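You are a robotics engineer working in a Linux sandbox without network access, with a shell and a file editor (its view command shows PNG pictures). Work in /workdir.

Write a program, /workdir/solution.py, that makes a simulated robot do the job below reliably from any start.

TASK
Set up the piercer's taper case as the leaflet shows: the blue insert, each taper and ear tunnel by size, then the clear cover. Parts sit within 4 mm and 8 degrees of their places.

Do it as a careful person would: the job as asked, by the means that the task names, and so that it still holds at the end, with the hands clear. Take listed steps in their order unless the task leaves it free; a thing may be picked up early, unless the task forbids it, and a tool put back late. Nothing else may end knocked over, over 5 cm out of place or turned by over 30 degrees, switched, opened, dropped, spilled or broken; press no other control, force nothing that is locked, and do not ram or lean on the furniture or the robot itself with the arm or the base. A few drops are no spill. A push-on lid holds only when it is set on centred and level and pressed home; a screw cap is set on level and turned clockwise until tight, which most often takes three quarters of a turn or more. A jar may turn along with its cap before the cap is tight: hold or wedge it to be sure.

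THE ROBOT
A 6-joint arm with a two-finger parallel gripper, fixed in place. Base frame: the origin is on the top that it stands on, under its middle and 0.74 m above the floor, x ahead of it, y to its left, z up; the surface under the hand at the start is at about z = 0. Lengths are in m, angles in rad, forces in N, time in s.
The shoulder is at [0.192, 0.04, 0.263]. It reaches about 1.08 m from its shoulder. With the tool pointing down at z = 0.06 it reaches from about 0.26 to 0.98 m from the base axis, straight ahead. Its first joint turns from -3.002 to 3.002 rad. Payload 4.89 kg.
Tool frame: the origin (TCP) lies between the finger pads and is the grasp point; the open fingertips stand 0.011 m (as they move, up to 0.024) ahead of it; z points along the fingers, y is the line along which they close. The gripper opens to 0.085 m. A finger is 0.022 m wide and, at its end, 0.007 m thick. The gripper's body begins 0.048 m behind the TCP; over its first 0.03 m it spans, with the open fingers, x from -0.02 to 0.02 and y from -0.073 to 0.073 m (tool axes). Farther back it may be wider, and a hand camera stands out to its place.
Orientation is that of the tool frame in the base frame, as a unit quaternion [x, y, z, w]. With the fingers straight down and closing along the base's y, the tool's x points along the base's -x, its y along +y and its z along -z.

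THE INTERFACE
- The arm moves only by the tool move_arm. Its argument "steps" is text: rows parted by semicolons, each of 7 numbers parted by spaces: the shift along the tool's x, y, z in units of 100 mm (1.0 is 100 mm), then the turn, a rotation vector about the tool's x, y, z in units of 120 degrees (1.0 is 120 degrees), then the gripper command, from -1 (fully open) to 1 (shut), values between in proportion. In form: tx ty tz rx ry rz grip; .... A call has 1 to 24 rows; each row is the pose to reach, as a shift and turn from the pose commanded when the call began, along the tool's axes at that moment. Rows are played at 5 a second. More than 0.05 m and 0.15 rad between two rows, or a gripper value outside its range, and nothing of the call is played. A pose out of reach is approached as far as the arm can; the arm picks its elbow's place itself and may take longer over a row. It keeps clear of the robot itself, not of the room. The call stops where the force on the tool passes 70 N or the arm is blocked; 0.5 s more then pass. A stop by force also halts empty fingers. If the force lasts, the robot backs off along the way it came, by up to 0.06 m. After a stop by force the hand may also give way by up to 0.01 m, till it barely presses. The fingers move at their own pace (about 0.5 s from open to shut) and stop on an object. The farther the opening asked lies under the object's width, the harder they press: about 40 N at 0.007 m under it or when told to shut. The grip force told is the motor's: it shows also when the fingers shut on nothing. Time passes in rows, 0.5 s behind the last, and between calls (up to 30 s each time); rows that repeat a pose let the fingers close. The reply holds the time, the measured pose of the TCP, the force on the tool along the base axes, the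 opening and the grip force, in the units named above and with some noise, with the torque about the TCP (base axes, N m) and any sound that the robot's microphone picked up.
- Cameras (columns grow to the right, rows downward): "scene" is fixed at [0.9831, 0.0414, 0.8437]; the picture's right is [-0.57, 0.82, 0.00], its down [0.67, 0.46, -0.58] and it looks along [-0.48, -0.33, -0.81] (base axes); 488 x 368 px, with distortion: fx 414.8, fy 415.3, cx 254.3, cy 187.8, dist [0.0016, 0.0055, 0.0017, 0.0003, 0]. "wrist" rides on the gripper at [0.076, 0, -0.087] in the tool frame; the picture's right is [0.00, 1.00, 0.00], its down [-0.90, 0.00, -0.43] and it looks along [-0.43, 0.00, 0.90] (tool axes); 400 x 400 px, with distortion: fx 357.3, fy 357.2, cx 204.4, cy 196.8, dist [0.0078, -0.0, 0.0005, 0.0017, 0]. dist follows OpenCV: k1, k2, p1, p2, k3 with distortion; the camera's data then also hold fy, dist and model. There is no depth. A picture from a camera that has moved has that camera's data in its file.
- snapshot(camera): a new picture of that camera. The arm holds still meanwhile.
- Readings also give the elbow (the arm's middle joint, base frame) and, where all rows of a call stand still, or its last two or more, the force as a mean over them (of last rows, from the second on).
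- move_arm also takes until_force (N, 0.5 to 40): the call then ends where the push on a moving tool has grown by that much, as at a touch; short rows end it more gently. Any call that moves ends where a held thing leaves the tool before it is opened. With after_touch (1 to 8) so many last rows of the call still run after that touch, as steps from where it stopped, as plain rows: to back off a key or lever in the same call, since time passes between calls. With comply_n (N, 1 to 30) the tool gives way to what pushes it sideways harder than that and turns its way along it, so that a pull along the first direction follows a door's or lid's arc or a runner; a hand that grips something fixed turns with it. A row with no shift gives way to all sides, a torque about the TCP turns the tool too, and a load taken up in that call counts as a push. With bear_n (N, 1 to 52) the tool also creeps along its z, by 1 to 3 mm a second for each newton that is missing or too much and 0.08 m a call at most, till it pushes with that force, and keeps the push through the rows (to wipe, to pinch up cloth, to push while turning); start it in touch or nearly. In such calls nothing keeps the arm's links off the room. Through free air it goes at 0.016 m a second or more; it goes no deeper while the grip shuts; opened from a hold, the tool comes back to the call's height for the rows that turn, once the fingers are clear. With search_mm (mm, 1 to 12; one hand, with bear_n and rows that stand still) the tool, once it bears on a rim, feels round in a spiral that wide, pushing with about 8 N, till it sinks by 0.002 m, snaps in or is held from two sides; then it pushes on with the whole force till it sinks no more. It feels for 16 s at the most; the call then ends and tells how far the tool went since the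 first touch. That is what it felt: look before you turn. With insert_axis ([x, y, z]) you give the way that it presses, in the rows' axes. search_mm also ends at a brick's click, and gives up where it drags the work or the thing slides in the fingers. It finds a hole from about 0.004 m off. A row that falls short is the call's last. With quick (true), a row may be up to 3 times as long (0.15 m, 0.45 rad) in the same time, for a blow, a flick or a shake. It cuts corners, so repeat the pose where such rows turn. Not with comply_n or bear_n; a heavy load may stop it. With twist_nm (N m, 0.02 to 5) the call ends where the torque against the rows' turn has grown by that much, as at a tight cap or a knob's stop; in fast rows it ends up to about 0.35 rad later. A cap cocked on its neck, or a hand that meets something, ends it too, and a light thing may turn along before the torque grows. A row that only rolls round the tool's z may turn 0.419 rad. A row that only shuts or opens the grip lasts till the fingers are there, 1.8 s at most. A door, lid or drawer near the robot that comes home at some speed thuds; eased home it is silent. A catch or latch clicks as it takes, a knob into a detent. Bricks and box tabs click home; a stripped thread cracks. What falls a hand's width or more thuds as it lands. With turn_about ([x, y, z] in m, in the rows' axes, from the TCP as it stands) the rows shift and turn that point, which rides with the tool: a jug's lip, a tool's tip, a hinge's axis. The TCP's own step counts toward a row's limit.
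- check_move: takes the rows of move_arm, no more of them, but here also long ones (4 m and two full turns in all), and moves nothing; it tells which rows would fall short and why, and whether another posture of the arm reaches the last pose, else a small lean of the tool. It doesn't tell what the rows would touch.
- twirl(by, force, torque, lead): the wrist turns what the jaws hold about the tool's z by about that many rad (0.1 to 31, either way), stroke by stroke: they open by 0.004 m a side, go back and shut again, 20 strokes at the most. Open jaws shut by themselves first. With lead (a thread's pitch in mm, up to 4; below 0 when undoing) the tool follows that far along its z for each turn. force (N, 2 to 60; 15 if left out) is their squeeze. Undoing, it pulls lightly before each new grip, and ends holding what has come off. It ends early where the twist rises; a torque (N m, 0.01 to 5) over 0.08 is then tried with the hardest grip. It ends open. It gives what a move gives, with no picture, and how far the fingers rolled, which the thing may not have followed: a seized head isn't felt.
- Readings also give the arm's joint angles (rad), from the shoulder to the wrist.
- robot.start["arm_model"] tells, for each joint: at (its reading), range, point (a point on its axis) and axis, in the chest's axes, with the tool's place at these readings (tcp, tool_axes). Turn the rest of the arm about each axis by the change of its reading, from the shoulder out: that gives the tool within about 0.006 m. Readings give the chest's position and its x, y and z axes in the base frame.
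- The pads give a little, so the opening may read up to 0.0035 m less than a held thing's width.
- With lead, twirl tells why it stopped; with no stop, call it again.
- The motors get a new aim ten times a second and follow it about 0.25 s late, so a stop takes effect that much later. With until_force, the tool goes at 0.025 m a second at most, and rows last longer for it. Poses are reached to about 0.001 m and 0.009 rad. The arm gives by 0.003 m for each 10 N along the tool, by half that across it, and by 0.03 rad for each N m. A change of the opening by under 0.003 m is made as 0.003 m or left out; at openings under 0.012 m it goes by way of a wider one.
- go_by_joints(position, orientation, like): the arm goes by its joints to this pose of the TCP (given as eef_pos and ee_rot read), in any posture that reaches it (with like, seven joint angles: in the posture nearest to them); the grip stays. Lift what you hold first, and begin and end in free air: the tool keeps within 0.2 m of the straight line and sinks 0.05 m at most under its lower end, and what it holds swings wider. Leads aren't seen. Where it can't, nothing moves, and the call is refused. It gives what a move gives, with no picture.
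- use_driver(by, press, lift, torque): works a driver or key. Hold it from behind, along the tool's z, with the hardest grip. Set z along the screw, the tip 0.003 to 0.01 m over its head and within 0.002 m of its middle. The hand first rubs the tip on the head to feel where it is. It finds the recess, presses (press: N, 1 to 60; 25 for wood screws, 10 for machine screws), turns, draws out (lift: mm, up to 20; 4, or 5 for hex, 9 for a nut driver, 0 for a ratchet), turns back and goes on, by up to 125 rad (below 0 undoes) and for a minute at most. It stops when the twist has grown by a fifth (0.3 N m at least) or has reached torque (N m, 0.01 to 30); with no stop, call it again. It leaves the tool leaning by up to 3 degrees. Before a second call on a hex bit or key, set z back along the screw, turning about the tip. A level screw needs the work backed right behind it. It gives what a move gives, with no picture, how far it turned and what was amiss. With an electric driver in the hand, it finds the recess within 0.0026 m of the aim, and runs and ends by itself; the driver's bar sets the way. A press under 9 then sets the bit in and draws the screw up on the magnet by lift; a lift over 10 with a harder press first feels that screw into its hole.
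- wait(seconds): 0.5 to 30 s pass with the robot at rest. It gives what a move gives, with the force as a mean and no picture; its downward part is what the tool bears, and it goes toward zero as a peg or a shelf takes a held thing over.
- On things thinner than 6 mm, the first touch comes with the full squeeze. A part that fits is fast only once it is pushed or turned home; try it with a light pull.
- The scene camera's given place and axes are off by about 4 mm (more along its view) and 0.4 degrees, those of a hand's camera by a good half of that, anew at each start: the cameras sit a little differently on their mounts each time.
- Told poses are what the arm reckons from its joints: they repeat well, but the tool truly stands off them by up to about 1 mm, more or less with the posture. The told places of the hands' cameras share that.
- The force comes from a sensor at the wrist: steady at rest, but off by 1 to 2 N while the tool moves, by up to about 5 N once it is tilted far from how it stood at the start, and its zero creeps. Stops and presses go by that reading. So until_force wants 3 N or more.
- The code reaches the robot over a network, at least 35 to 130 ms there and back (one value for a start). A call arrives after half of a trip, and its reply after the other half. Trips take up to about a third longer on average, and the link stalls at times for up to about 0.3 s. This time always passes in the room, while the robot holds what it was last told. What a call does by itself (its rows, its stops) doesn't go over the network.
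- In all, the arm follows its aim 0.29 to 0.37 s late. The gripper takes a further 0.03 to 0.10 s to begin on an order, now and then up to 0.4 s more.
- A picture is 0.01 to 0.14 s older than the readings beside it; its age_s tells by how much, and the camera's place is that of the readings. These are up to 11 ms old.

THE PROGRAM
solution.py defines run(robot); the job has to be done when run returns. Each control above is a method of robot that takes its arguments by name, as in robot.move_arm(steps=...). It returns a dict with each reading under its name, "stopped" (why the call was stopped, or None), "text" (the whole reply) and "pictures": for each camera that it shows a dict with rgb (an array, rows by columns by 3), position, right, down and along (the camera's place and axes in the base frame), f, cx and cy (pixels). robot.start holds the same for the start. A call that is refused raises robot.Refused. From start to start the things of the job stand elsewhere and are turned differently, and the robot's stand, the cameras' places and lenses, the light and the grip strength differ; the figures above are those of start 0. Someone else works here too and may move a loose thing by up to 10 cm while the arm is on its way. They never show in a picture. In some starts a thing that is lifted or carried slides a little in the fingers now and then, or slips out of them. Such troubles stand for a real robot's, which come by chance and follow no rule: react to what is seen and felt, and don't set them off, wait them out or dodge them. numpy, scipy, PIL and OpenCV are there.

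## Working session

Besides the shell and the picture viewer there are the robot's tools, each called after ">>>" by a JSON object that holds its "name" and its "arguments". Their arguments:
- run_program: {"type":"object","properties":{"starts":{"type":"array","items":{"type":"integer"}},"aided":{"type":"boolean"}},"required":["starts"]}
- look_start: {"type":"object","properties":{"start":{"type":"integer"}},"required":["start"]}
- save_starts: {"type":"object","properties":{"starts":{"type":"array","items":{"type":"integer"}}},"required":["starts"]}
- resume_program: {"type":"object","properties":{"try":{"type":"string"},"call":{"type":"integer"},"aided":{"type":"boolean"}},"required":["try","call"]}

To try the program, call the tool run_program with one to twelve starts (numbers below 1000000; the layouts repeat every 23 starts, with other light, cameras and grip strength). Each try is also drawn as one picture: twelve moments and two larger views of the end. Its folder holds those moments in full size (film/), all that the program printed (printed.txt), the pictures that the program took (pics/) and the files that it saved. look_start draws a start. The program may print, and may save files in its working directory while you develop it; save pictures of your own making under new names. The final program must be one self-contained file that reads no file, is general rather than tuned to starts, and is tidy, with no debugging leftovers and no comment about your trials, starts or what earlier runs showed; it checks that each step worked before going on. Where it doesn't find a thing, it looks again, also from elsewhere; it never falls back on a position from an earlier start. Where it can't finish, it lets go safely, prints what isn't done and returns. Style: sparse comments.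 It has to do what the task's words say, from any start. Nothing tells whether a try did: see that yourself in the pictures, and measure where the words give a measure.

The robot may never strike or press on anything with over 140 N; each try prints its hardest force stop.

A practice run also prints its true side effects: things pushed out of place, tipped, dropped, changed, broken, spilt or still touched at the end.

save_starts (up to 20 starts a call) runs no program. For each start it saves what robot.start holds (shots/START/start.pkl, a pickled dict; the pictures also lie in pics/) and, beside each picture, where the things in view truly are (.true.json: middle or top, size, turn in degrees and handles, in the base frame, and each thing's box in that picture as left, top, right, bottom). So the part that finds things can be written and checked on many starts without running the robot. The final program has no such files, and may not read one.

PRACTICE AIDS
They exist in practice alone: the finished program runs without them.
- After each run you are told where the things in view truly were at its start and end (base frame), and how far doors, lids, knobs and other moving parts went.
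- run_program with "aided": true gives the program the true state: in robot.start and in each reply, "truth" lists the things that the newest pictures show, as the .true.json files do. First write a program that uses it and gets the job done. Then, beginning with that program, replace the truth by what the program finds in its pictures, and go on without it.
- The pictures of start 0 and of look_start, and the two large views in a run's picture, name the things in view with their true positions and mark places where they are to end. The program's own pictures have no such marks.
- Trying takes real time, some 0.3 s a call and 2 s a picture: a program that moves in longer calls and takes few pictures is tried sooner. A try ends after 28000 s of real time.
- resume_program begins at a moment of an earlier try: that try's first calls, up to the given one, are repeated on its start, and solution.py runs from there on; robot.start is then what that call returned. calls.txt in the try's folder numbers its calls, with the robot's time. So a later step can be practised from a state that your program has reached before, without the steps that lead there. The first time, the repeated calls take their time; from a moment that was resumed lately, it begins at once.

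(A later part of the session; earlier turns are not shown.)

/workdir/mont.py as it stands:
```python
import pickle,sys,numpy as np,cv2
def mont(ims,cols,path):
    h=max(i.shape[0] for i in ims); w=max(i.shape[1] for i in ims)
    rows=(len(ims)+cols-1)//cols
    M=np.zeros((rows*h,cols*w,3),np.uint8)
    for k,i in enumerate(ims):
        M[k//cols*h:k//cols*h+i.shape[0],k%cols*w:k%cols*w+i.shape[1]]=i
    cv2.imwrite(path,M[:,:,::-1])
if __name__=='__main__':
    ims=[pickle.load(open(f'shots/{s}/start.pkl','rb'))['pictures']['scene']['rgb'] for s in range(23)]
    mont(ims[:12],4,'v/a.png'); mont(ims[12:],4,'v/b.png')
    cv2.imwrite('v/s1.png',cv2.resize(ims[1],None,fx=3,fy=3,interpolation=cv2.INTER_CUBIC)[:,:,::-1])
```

>>> {"name": "run_program", "arguments": {"starts": [0], "aided": true}}

```text
start 0: the program ran to its end; ended at 44 s after 36 calls; force stops 0; side effects: none; picture: runs/004_start0/film.png
truly, at the start (base frame, m): taper case middle [0.568, -0.205, 0.007], turned 174.0 degrees; taper insert middle [0.553, -0.331, 0.008], turned 173.0 degrees; taper middle [0.826, -0.278, 0.041], turned 180.0 degrees; ear tunnel middle [0.316, -0.253, 0.014], turned 177.0 degrees; taper middle [0.77, -0.336, 0.042], turned 180.0 degrees; ear tunnel middle [0.391, -0.222, 0.014], turned 112.0 degrees; taper middle [0.882, -0.336, 0.044], turned 180.0 degrees; ear tunnel middle [0.256, -0.073, 0.008], turned -42.0 degrees; taper middle [0.882, -0.278, 0.045], turned 180.0 degrees; ear tunnel middle [0.253, -0.284, 0.011], turned -114.0 degrees; taper middle [0.826, -0.336, 0.047], turned 180.0 degrees; ear tunnel middle [0.398, -0.136, 0.008], turned -43.0 degrees; taper middle [0.607, -0.085, 0.042], turned 74.0 degrees; ear tunnel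 middle [0.431, -0.056, 0.008], turned -114.0 degrees; case cover middle [0.269, -0.367, 0.058], turned 179.0 degrees; twine reel middle [0.19, -0.56, 0.03], turned 130.0 degrees
truly, at the end (base frame, m): taper case middle [0.568, -0.205, 0.007], turned 174.0 degrees; taper insert middle [0.553, -0.331, 0.008], turned 173.0 degrees; taper middle [0.826, -0.278, 0.041], turned 180.0 degrees; ear tunnel middle [0.316, -0.253, 0.014], turned 177.0 degrees; taper middle [0.77, -0.336, 0.042], turned 180.0 degrees; ear tunnel middle [0.391, -0.222, 0.014], turned 112.0 degrees; taper middle [0.882, -0.336, 0.044], turned 180.0 degrees; ear tunnel middle [0.256, -0.073, 0.008], turned -42.0 degrees; taper middle [0.882, -0.278, 0.045], turned 180.0 degrees; ear tunnel middle [0.253, -0.284, 0.011], turned -114.0 degrees; taper middle [0.826, -0.336, 0.047], turned 180.0 degrees; ear tunnel middle [0.398, -0.136, 0.008], turned -43.0 degrees; taper middle [0.607, -0.085, 0.042], turned 74.0 degrees; ear tunnel middle [0.431, -0.056, 0.008], turned -114.0 degrees; case cover middle [0.269, -0.367, 0.058], turned 179.0 degrees; drip board middle [0.317, -0.226, 0.003], turned 177.0 degrees
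 the tool's z of: [2.793, -3.142]
chest position: [0.0001, -0.0, 0.263]
chest axes: [[1.0, 0.0, 0.0], [0.0, 1.0, 0.0], [0.0, 0.0, 1.0]]
{'stopped': None, 'text': 'every row is in reach', 'every row is in reach': '', 'truth': [{'name': 'taper case', 'centre': [0.568, -0.205, 0.007], 'size': [0.242, 0.116, 0.014], 'yaw': 174.0, 'tilt': 0, 'foot_top_z': [0.0, 0.014]}, {'name': 'taper insert', 'centre': [0.553, -0.331, 0.008], 'size': [0.214, 0.038, 0.015], 'yaw': 173.0, 'tilt': 0, 'foot_top_z': [0.0, 0.015]}, {'name': 'taper', 'centre': [0.826, -0.278, 0.041], 'size': [0.012, 0.012, 0.07], 'yaw': 180.0, 'tilt': 0, 'foot_top_z': [0.006, 0.076]}, {'name': 'ear tunnel', 'centre': [0.316, -0.253, 0.014], 'size': [0.014, 0.013, 0.016], 'yaw': 177.0, 'tilt': 0, 'foot_top_z': [0.006, 0.022]}, {'name': 'taper', 'centre': [0.77, -0.336, 0.042], 'size': [0.014, 0.014, 0.073], 'yaw': 180.0, 'tilt': 0, 'foot_top_z': [0.006, 0.079]}, {'name': 'ear tunnel', 'centre': [0.391, -0.222, 0.014], 'size': [0.016, 0.015, 0.016], 'yaw': 112.0, 'tilt': 0, 'foot_top_z': [0.006, 0.022]}, {'name': 'taper', 'centre': [0.882, -0.336, 0.044], 'size': [0.016, 0.016, 0.076], 'yaw': 180.0, 'tilt': 0, 'foot_top_z': [0.006, 0.082]}, {'name': 'ear tunnel', 'centre': [0.256, -0.073, 0.008], 'size': [0.018, 0.017, 0.016], 'yaw': -42.0, 'tilt': 0, 'foot_top_z': [0.0, 0.016]}, {'name': 'taper', 'centre': [0.882, -0.278, 0.045], 'size': [0.018, 0.018, 0.078], 'yaw': 180.0, 'tilt': 0, 'foot_top_z': [0.006, 0.084]}, {'name': 'ear tunnel', 'centre': [0.253, -0.284, 0.011], 'size': [0.02, 0.019, 0.016], 'yaw': -114.0, 'tilt': 22, 'foot_top_z': [-0.001, 0.023]}, {'name': 'taper', 'centre': [0.826, -0.336, 0.047], 'size': [0.02, 0.02, 0.081], 'yaw': 180.0, 'tilt': 0, 'foot_top_z': [0.006, 0.087]}, {'name': 'ear tunnel',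 'centre': [0.398, -0.136, 0.008], 'size': [0.022, 0.021, 0.016], 'yaw': -43.0, 'tilt': 0, 'foot_top_z': [0.0, 0.016]}, {'name': 'taper', 'centre': [0.607, -0.085, 0.042], 'size': [0.022, 0.022, 0.084], 'yaw': 74.0, 'tilt': 0, 'foot_top_z': [0.0, 0.084]}, {'name': 'ear tunnel', 'centre': [0.431, -0.056, 0.008], 'size': [0.024, 0.022, 0.016], 'yaw': -114.0, 'tilt': 0, 'foot_top_z': [0.0, 0.016]}, {'name': 'case cover', 'centre': [0.269, -0.367, 0.058], 'size': [0.233, 0.107, 0.116], 'yaw': 179.0, 'tilt': 0, 'foot_top_z': [0.0, 0.116]}, {'name': 'drip board', 'centre': [0.317, -0.226, 0.003], 'size': [0.16, 0.104, 0.006], 'yaw': 177.0, 'tilt': 0, 'foot_top_z': [0.0, 0.006]}], 'pictures': {}}
```

```bash
cd /workdir; ls runs/004_start0 runs/004_start0/pics | head -70; grep -v "^{\|^\[" runs/004_start0/printed.txt | cut -c1-250; head -5 runs/004_start0/calls.txt | cut -c1-300
cat > pk.py <<'E'
import pickle,sys,cv2,numpy as np
from mont import mont
d=sys.argv[1]; f=float(sys.argv[2]); cols=int(sys.argv[3])
ims=[cv2.resize(list(pickle.load(open(f'{d}/{n}.pkl','rb'))['pictures'].values())[0]['rgb'],None,fx=f,fy=f,interpolation=cv2.INTER_CUBIC) for n in sys.argv[4:]]
mont(ims,cols,'v/a.png')
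E
find runs/004_start0 -name "leaf.pkl"
```

```text
runs/004_start0:
calls.txt
case.pkl
case1.pkl
case2.pkl
cov.pkl
film
film.png
ins.pkl
leaf.pkl
leaf1.pkl
leaf2.pkl
leaf3.pkl
leaf4.pkl
pics
printed.txt
rack.pkl
rack1.pkl
solution.py
steel.pkl
tun.pkl
tun1.pkl

runs/004_start0/pics:
000_scene.json
000_scene.png
000_wrist.json
000_wrist.png
005_wrist.json
005_wrist.png
007_wrist.json
007_wrist.png
010_wrist.json
010_wrist.png
012_wrist.json
012_wrist.png
014_wrist.json
014_wrist.png
017_wrist.json
017_wrist.png
019_wrist.json
019_wrist.png
021_wrist.json
021_wrist.png
024_wrist.json
024_wrist.png
026_wrist.json
026_wrist.png
030_wrist.json
030_wrist.png
032_wrist.json
032_wrist.png
036_wrist.json
036_wrist.png
040_wrist.json
040_wrist.png
042_wrist.json
042_wrist.png
move [ 0.4 -0.3  0.3] -> [ 0.3997 -0.2994  0.3   ] None [] 1.12 1.9 [0.7, -0.4, 0.2] 0.0852
time: 1.9
eef_pos: [0.3997, -0.2994, 0.3]
ee_rot: [0.0, 1.0, 0.0, 0.0]
contact_force: [0.7, -0.4, 0.2]
wrist_torque: [0.03, 0.08, -0.01]
width: 0.0852
grasp_force: 0.0
joint angles: [-1.023, -0.073, 0.0, 2.023, 1.95, 1.571, -1.021]
elbow: [0.0499, 0.031, 0.6869]
joints allow a turn about the tool's z of: [4.014, -1.92]
chest position: [0.0001, -0.0, 0.263]
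chest axes: [[1.0, 0.0001, 0.0], [-0.0001, 1.0, 0.0], [0.0, 0.0, 1.0]]
dict_keys(['stopped', 'text', 'time', 'eef_pos', 'ee_rot', 'contact_force', 'wrist_torque', 'width', 'grasp_force', 'joint angles', 'elbow', "joints allow a turn about the tool's z of", 'chest position', 'chest axes', 'truth', 'pictures'])
move [ 0.55 -0.1   0.3 ] -> [ 0.5505 -0.1001  0.2996] None [] 2.11 5.3 [-0.2, -0.6, 0.1] 0.0852
move [ 0.6    -0.2281  0.3345] -> [ 0.6002 -0.228   0.3342] None [] 1.46 7.1 [0.5, 0.0, 1.4] 0.0852
move [ 0.7    -0.3706  0.2718] -> [ 0.7    -0.3708  0.2726] None [] 1.22 9.1 [0.6, 0.4, 1.1] 0.0852
move [ 0.52   -0.3706  0.2718] -> [ 0.5204 -0.3704  0.2713] None [] 1.11 11.2 [1.0, 0.0, 1.3] 0.0852
move [ 0.6    -0.3513  0.1912] -> [ 0.6008 -0.352   0.191 ] None [] 0.86 12.9 [0.8, 0.0, 0.9] 0.0852
move [ 0.48   -0.3747  0.1725] -> [ 0.4795 -0.3744  0.1733] None [] 0.93 14.6 [0.9, -0.2, 1.4] 0.0852
move [ 0.568  -0.167   0.1839] -> [ 0.5668 -0.1667  0.1844] None [] 1.29 16.8 [0.1, -0.3, 0.2] 0.0852
move [ 0.62   -0.2079  0.0665] -> [ 0.6201 -0.2077  0.0655] None [] 1.11 18.7 [0.2, -0.4, 0.1] 0.0852
move [ 0.5    -0.2079  0.0665] -> [ 0.5002 -0.2075  0.0672] None [] 0.92 20.4 [0.4, 0.0, 0.2] 0.0852
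move [ 0.553  -0.2885  0.1388] -> [ 0.553  -0.2887  0.1383] None [] 0.89 22.1 [0.4, -0.3, 0.1] 0.0852
move [ 0.607  -0.0664  0.1517] -> [ 0.6058 -0.066   0.1526] None [] 1.36 24.4 [-0.3, -0.5, 0.3] 0.0852
move [ 0.6  -0.1   0.25] -> [ 0.6006 -0.1004  0.2501] None [] 2.08 27.8 [0.4, -0.1, 0.3] 0.0852
move [ 0.7902 -0.3     0.1878] -> [ 0.7893 -0.3008  0.1886] None [] 1.54 30.2 [0.5, 0.2, 0.2] 0.0852
move [ 0.7399 -0.3     0.1408] -> [ 0.74   -0.2996  0.1407] None [] 1.06 32.1 [2.1, -0.3, 0.9] 0.0852
move [ 0.6  -0.1   0.25] -> [ 0.6005 -0.1002  0.2513] None [] 1.36 34.4 [0.5, -0.1, 0.1] 0.0852
move [ 0.4229 -0.1     0.0665] -> [ 0.4229 -0.0997  0.0666] None [] 1.38 36.5 [0.5, -0.3, 0.3] 0.0852
move [ 0.42 -0.1   0.25] -> [ 0.4197 -0.1004  0.2495] None [] 1.69 40.0 [0.4, -0.3, 0.1] 0.0852
move [ 0.3    -0.197   0.1839] -> [ 0.2996 -0.1967  0.184 ] None [] 1.42 41.8 [0.7, -0.2, 0.1] 0.0852
move [ 0.269  -0.314   0.2639] -> [ 0.2696 -0.3134  0.2641] None [] 0.96 43.6 [0.5, -0.1, 0.2] 0.0852
time: 43.6
eef_pos: [0.2696, -0.3134, 0.2641]
ee_rot: [0.707, 0.707, -0.002, 0.0]
contact_force: [0.5, -0.1, 0.2]
wrist_torque: [0.02, 0.09, -0.01]
width: 0.0852
grasp_force: 0.0
joint angles: [-1.342, -0.241, 0.0, 2.258, 2.021, 1.574, 0.229]
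elbow: [0.0441, 0.1, 0.6762]
joints allow a turn about the tool's z of: [2.793, -3.142]
chest position: [0.0001, -0.0, 0.263]
chest axes: [[1.0, 0.0, 0.0], [0.0, 1.0, 0.0], [0.0, 0.0, 1.0]]
1 1.9 s move_arm
2 5.3 s move_arm
3 7.1 s move_arm
4 7.2 s snapshot
5 9.1 s move_arm
runs/004_start0/leaf.pkl
```

```bash
cd /workdir; python3 pk.py runs/004_start0 2 2 leaf1 leaf2 leaf3 leaf4; cp v/a.png v/b.png;  python3 pk.py runs/004_start0 2 2 case case1 case2 ins; cp v/a.png v/c.png; python3 pk.py runs/004_start0 1.6 3 steel rack rack1 tun tun1 cov
```

```text
(no output)
```

View /workdir/v/b.png

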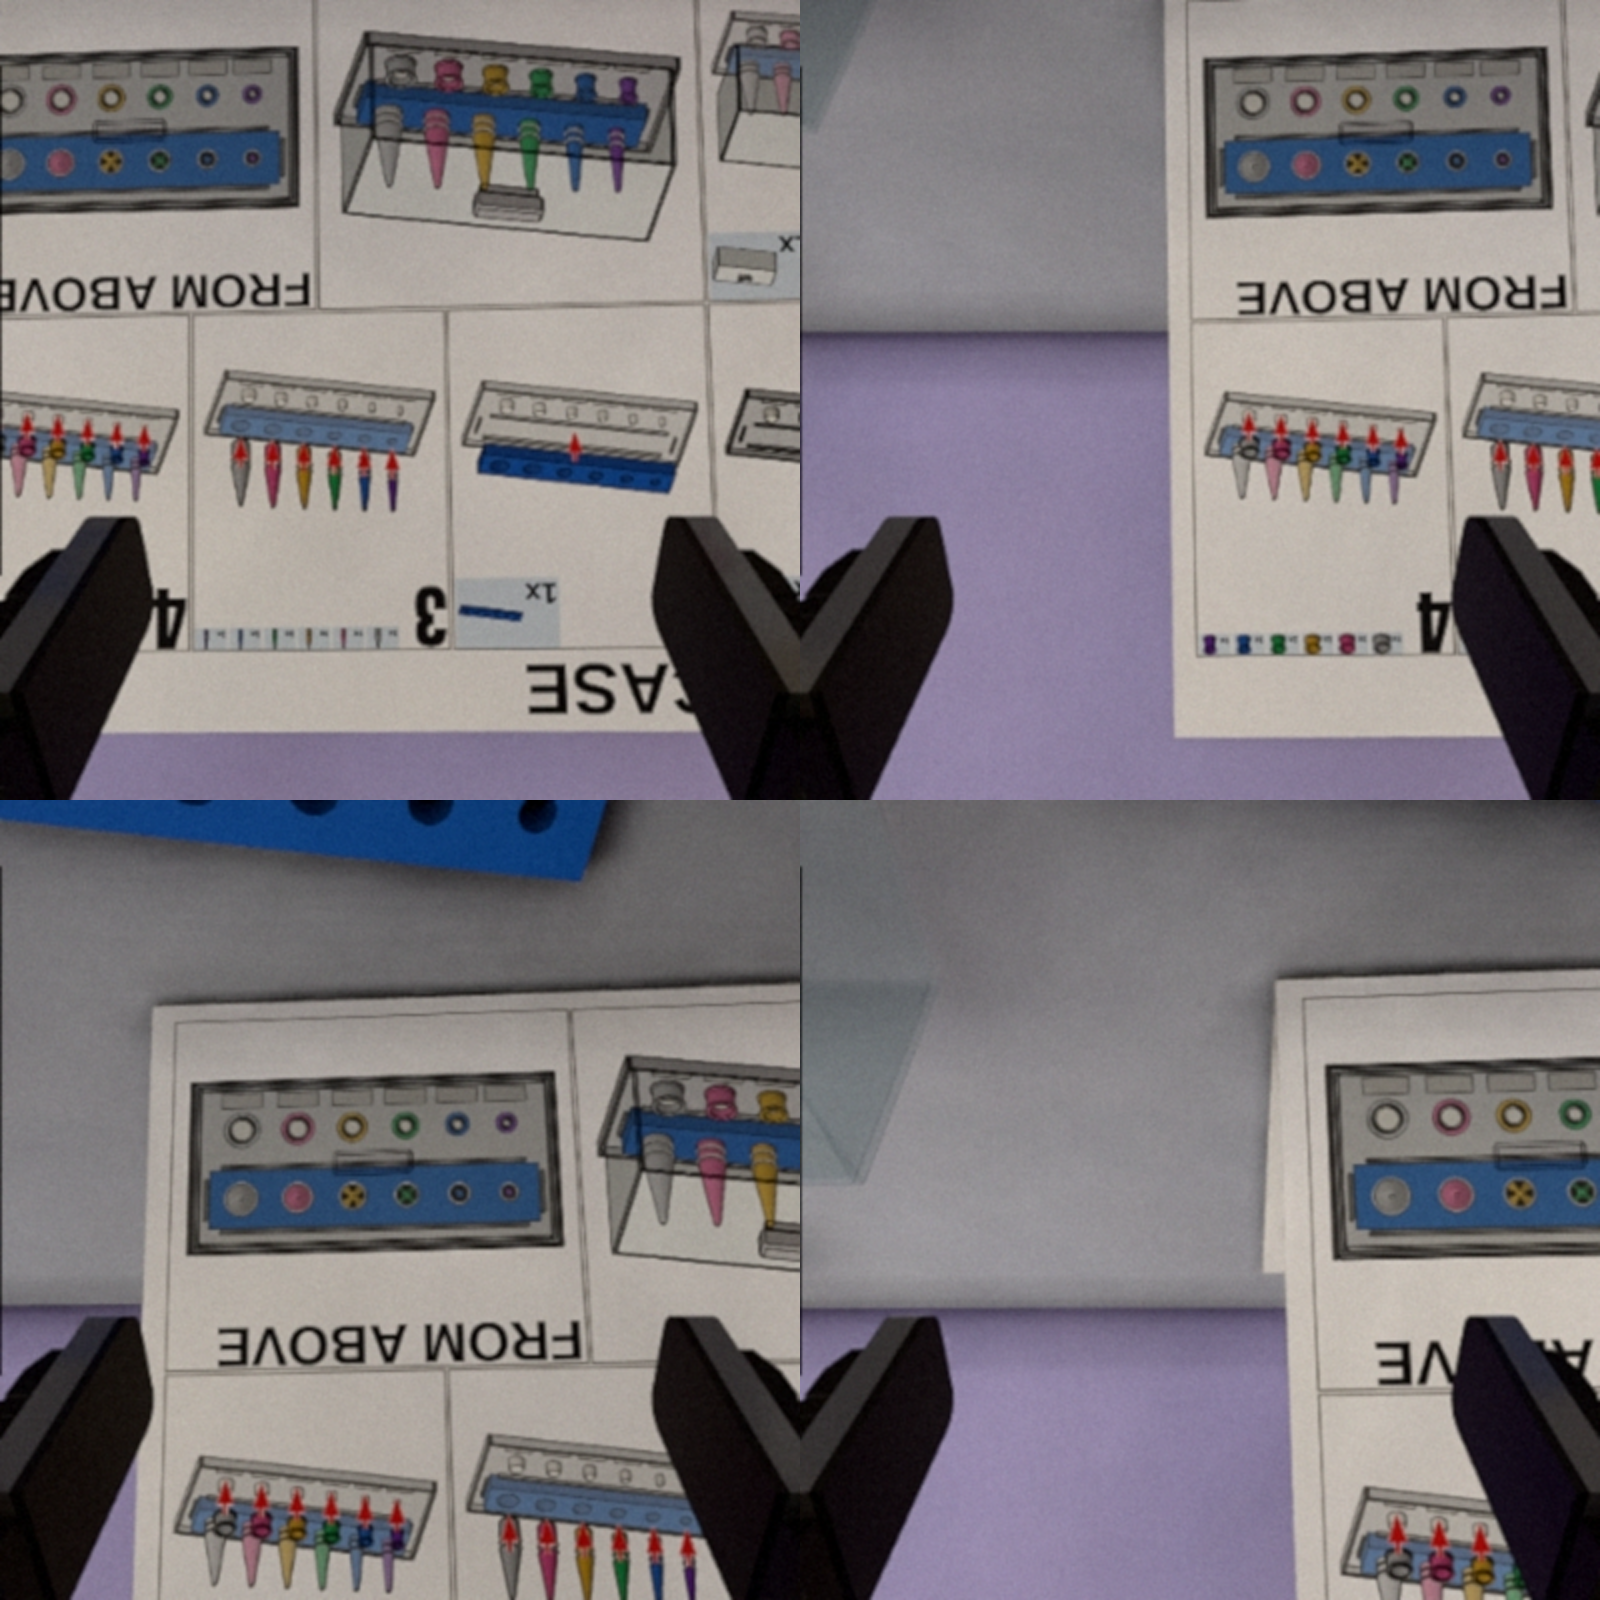

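View /workdir/v/c.png

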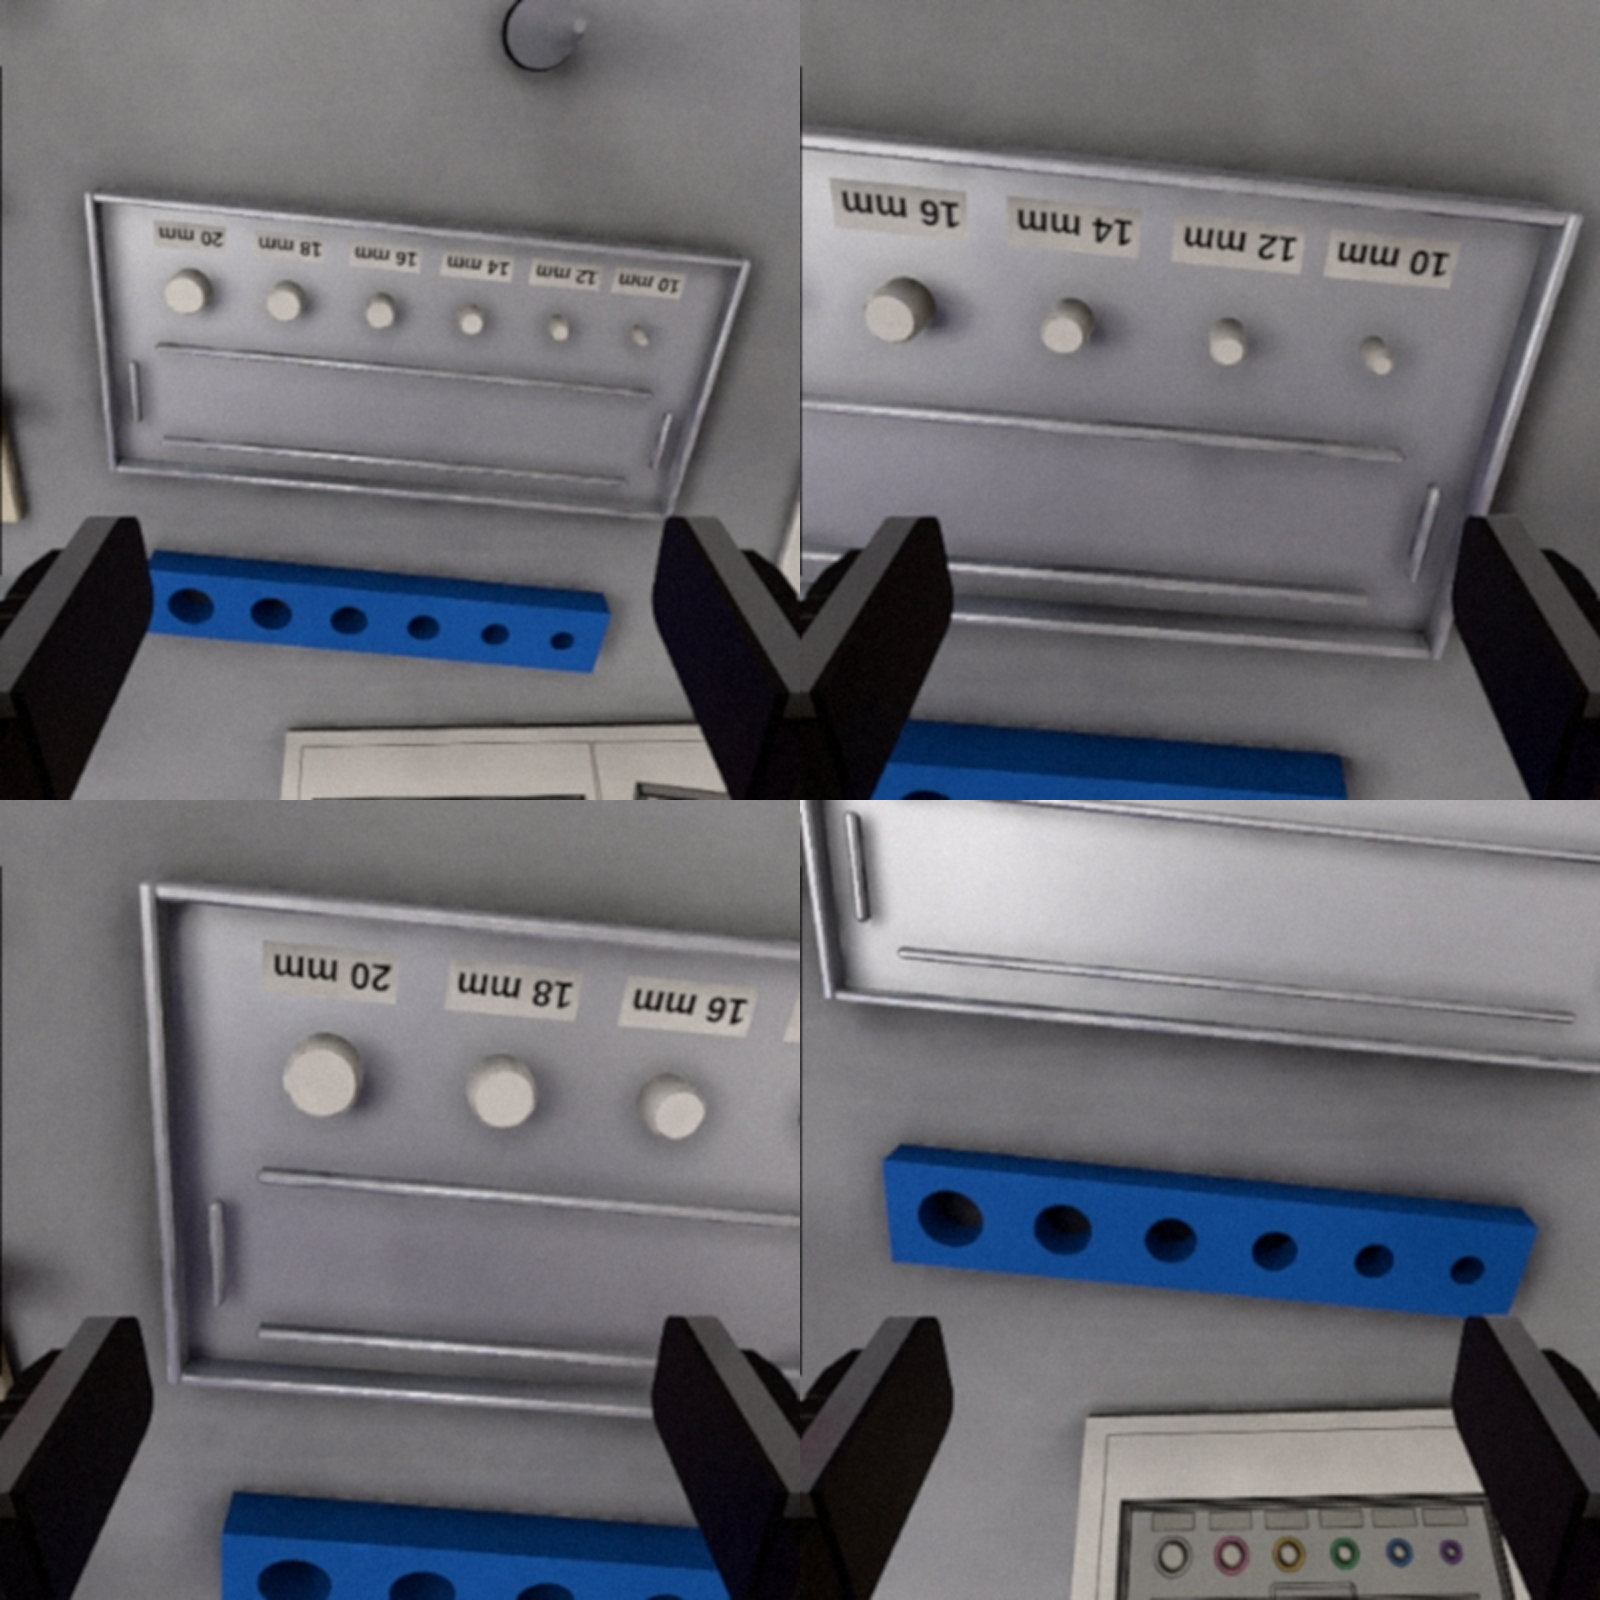

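View /workdir/v/a.png

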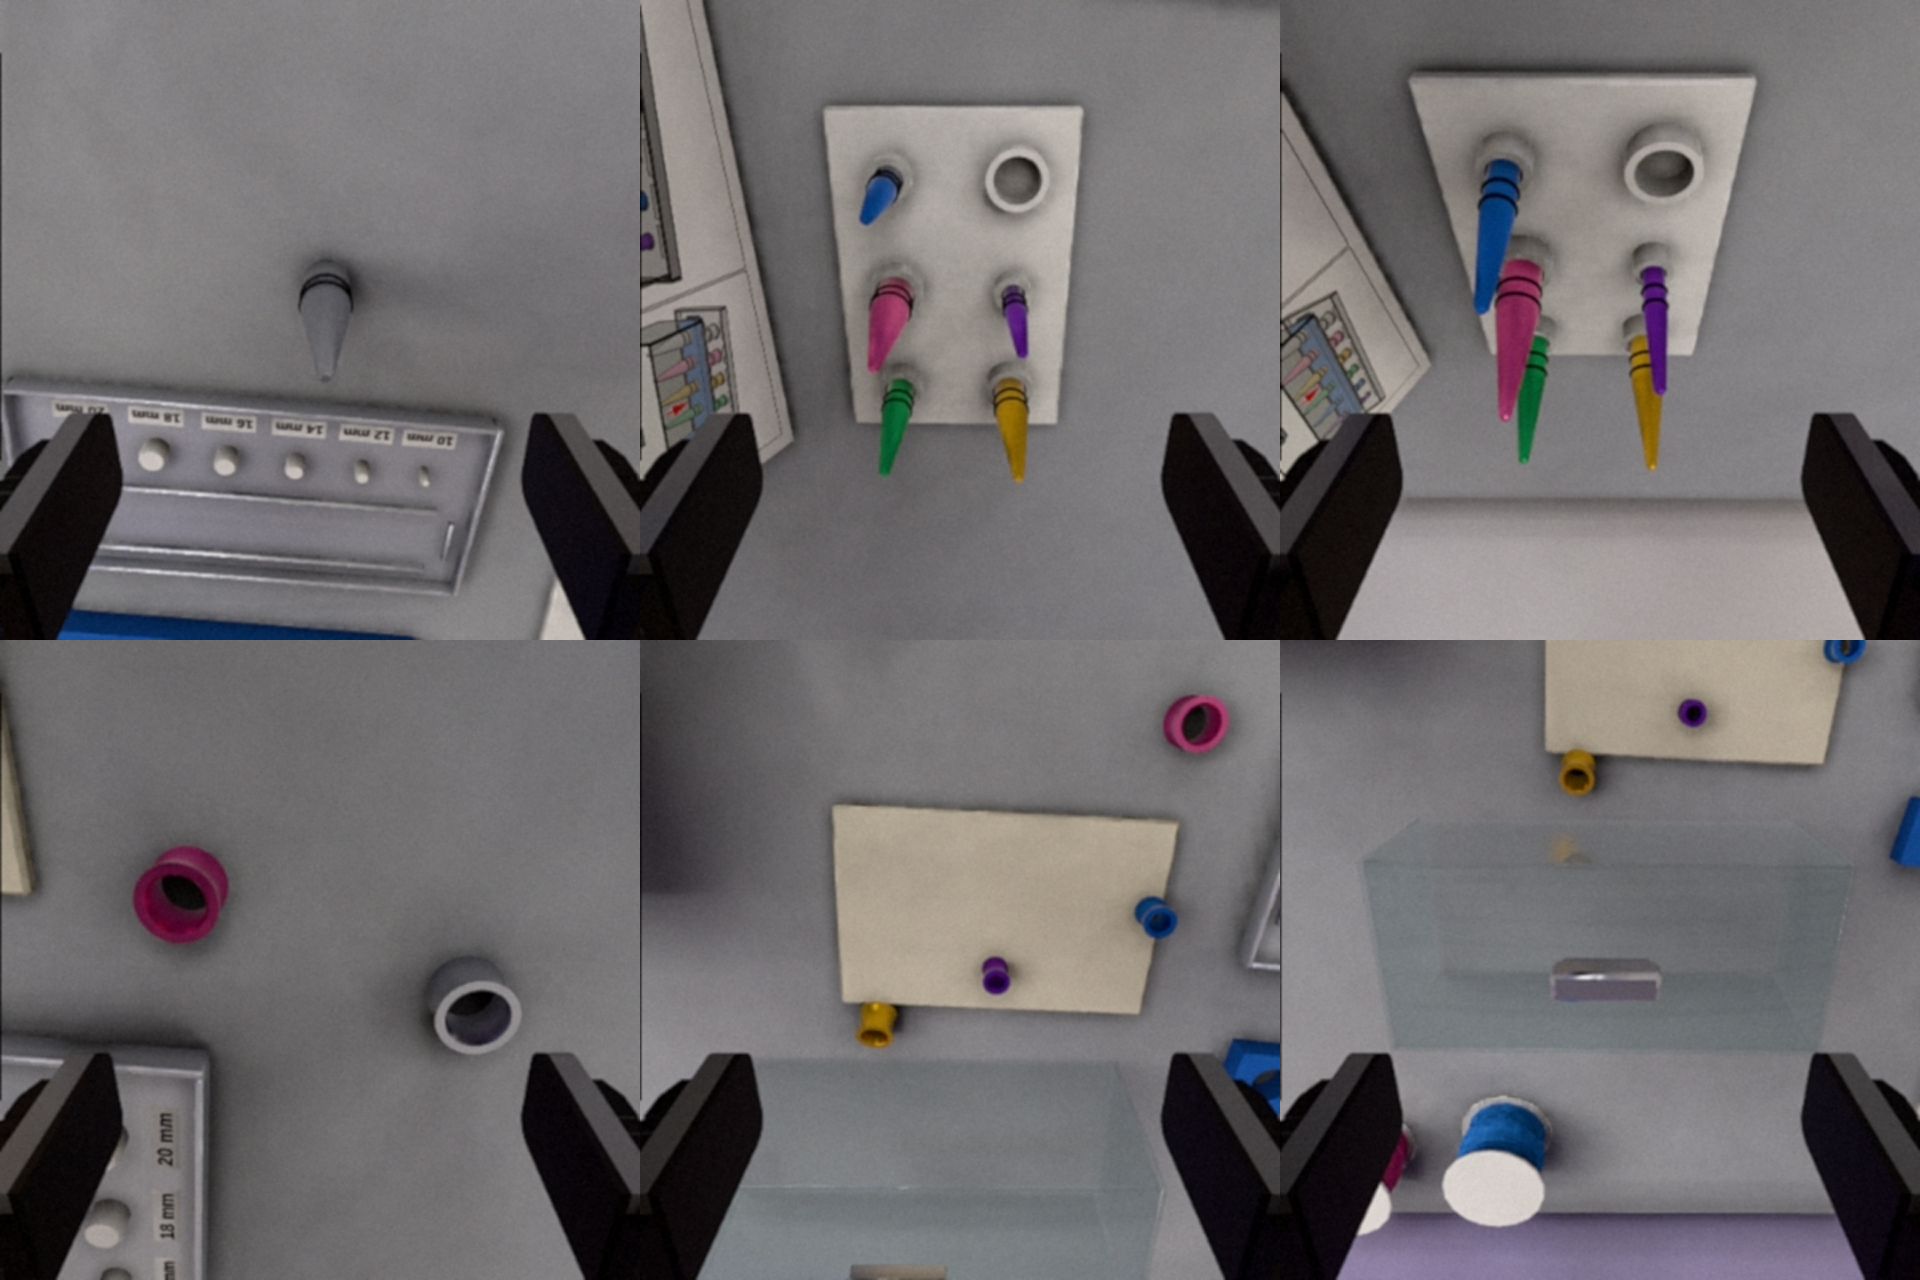

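View /workdir/runs/004_start0/film.png

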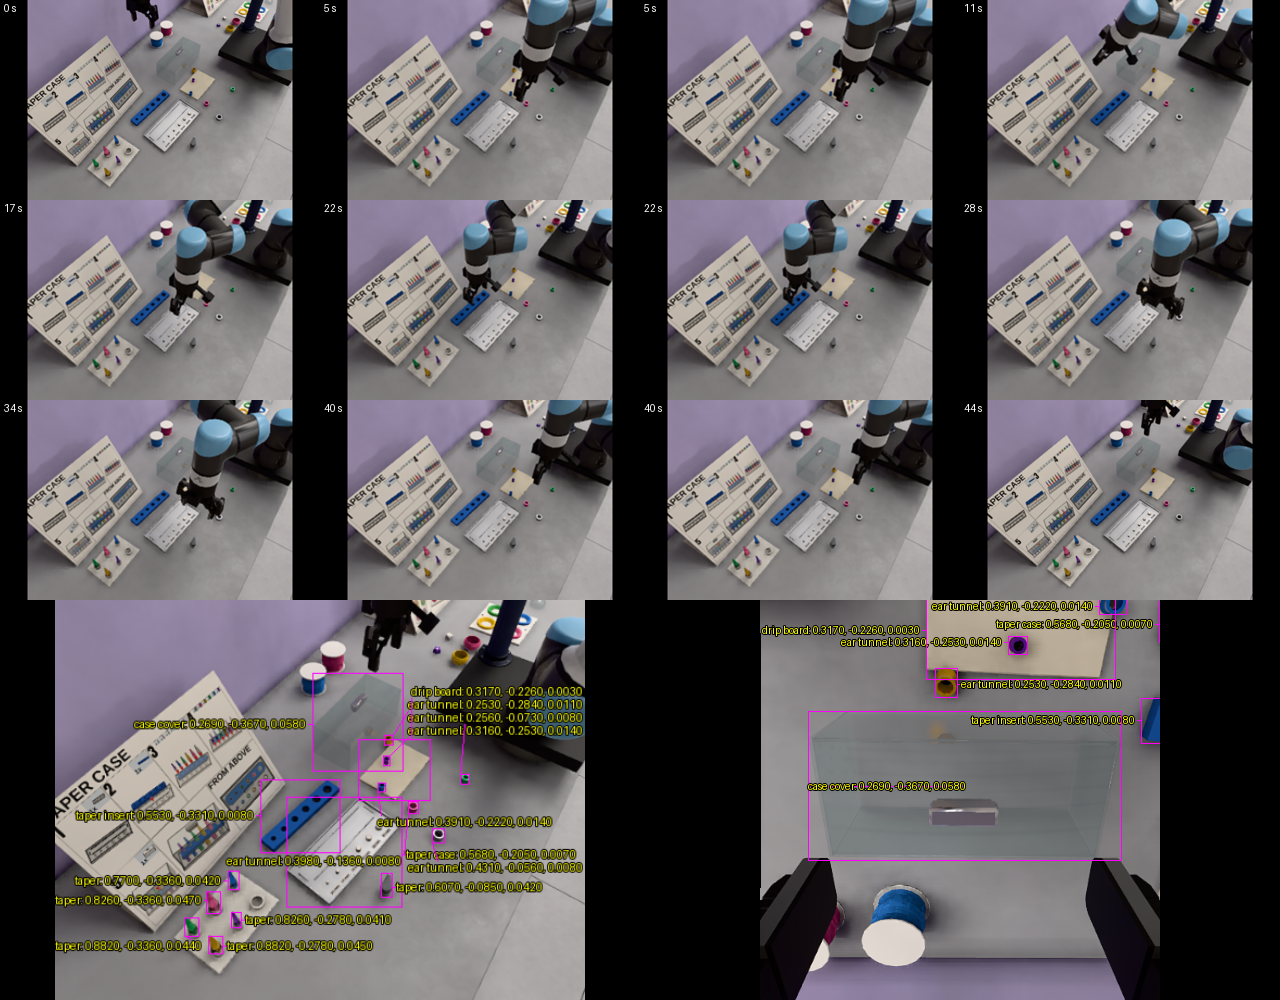

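```bash
cd /workdir; cat > rect.py <<'E'
import pickle,sys,cv2,numpy as np
def proj(c,P):
    P=np.asarray(P,float)-c['position']
    z=P@c['along']; x=P@c['right']/z; y=P@c['down']/z
    k1,k2,p1,p2,k3=c['dist']; r2=x*x+y*y; k=1+k1*r2+k2*r2*r2+k3*r2**3
    xd=x*k+2*p1*x*y+p2*(r2+2*x*x); yd=y*k+p1*(r2+2*y*y)+2*p2*x*y
    return np.stack([c['f']*xd+c['cx'],c['fy']*yd+c['cy']],-1)
def load(d,n): return list(pickle.load(open(f'{d}/{n}.pkl','rb'))['pictures'].values())[0]
def rect(c,ctr,yaw,z,w,h,res,grid=0.01):
    u=(np.arange(int(w/res))+0.5)*res-w/2; v=h/2-(np.arange(int(h/res))+0.5)*res
    U,V=np.meshgrid(u,v); cs,sn=np.cos(yaw),np.sin(yaw)
    P=np.stack([ctr[0]+cs*U-sn*V,ctr[1]+sn*U+cs*V,0*U+z],-1)
    m=proj(c,P).astype(np.float32)
    im=cv2.remap(c['rgb'],m[...,0],m[...,1],cv2.INTER_CUBIC)
    if grid:
        o=im.copy()
        for k in range(-30,31):
            x=int(round((k*grid+w/2)/res-0.5)); y=int(round((h/2-k*grid)/res-0.5))
            col=(255,0,0) if k%5==0 else (0,255,0)
            cv2.line(o,(x,0),(x,9999),col,1); cv2.line(o,(0,y),(9999,y),col,1)
        im=cv2.addWeighted(im,0.8,o,0.2,0)
    return im
if __name__=='__main__':
    from mont import mont
    d='runs/004_start0'
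    ims=[rect(load(d,n),(0.568,-0.205),np.radians(174),0.014,0.26,0.13,0.00027) for n in ('case','case1','case2','ins','steel')]
    ims+=[rect(load(d,n),(0.553,-0.331),np.radians(173),0.015,0.26,0.13,0.00027) for n in ('ins',)]
    mont(ims,2,'v/a.png')
    print(load(d,'case'))
E
python3 rect.py | cut -c1-600 | head -3
```

```text
{'position': array([ 0.5684, -0.0908,  0.2706]), 'right': array([ 1.    ,  0.0056, -0.0019]), 'down': array([ 0.0058, -0.9023,  0.4311]), 'along': array([ 7.000e-04, -4.311e-01, -9.023e-01]), 'f': 357.3, 'cx': 204.4, 'cy': 196.8, 'fy': 357.2, 'dist': array([ 0.0078, -0.    ,  0.0005,  0.0017,  0.    ]), 'model': 'radial', 'age_s': 0.089, 'rgb': array([[[108, 105, 107],
        [107, 103, 104],
        [112, 108, 109],
```

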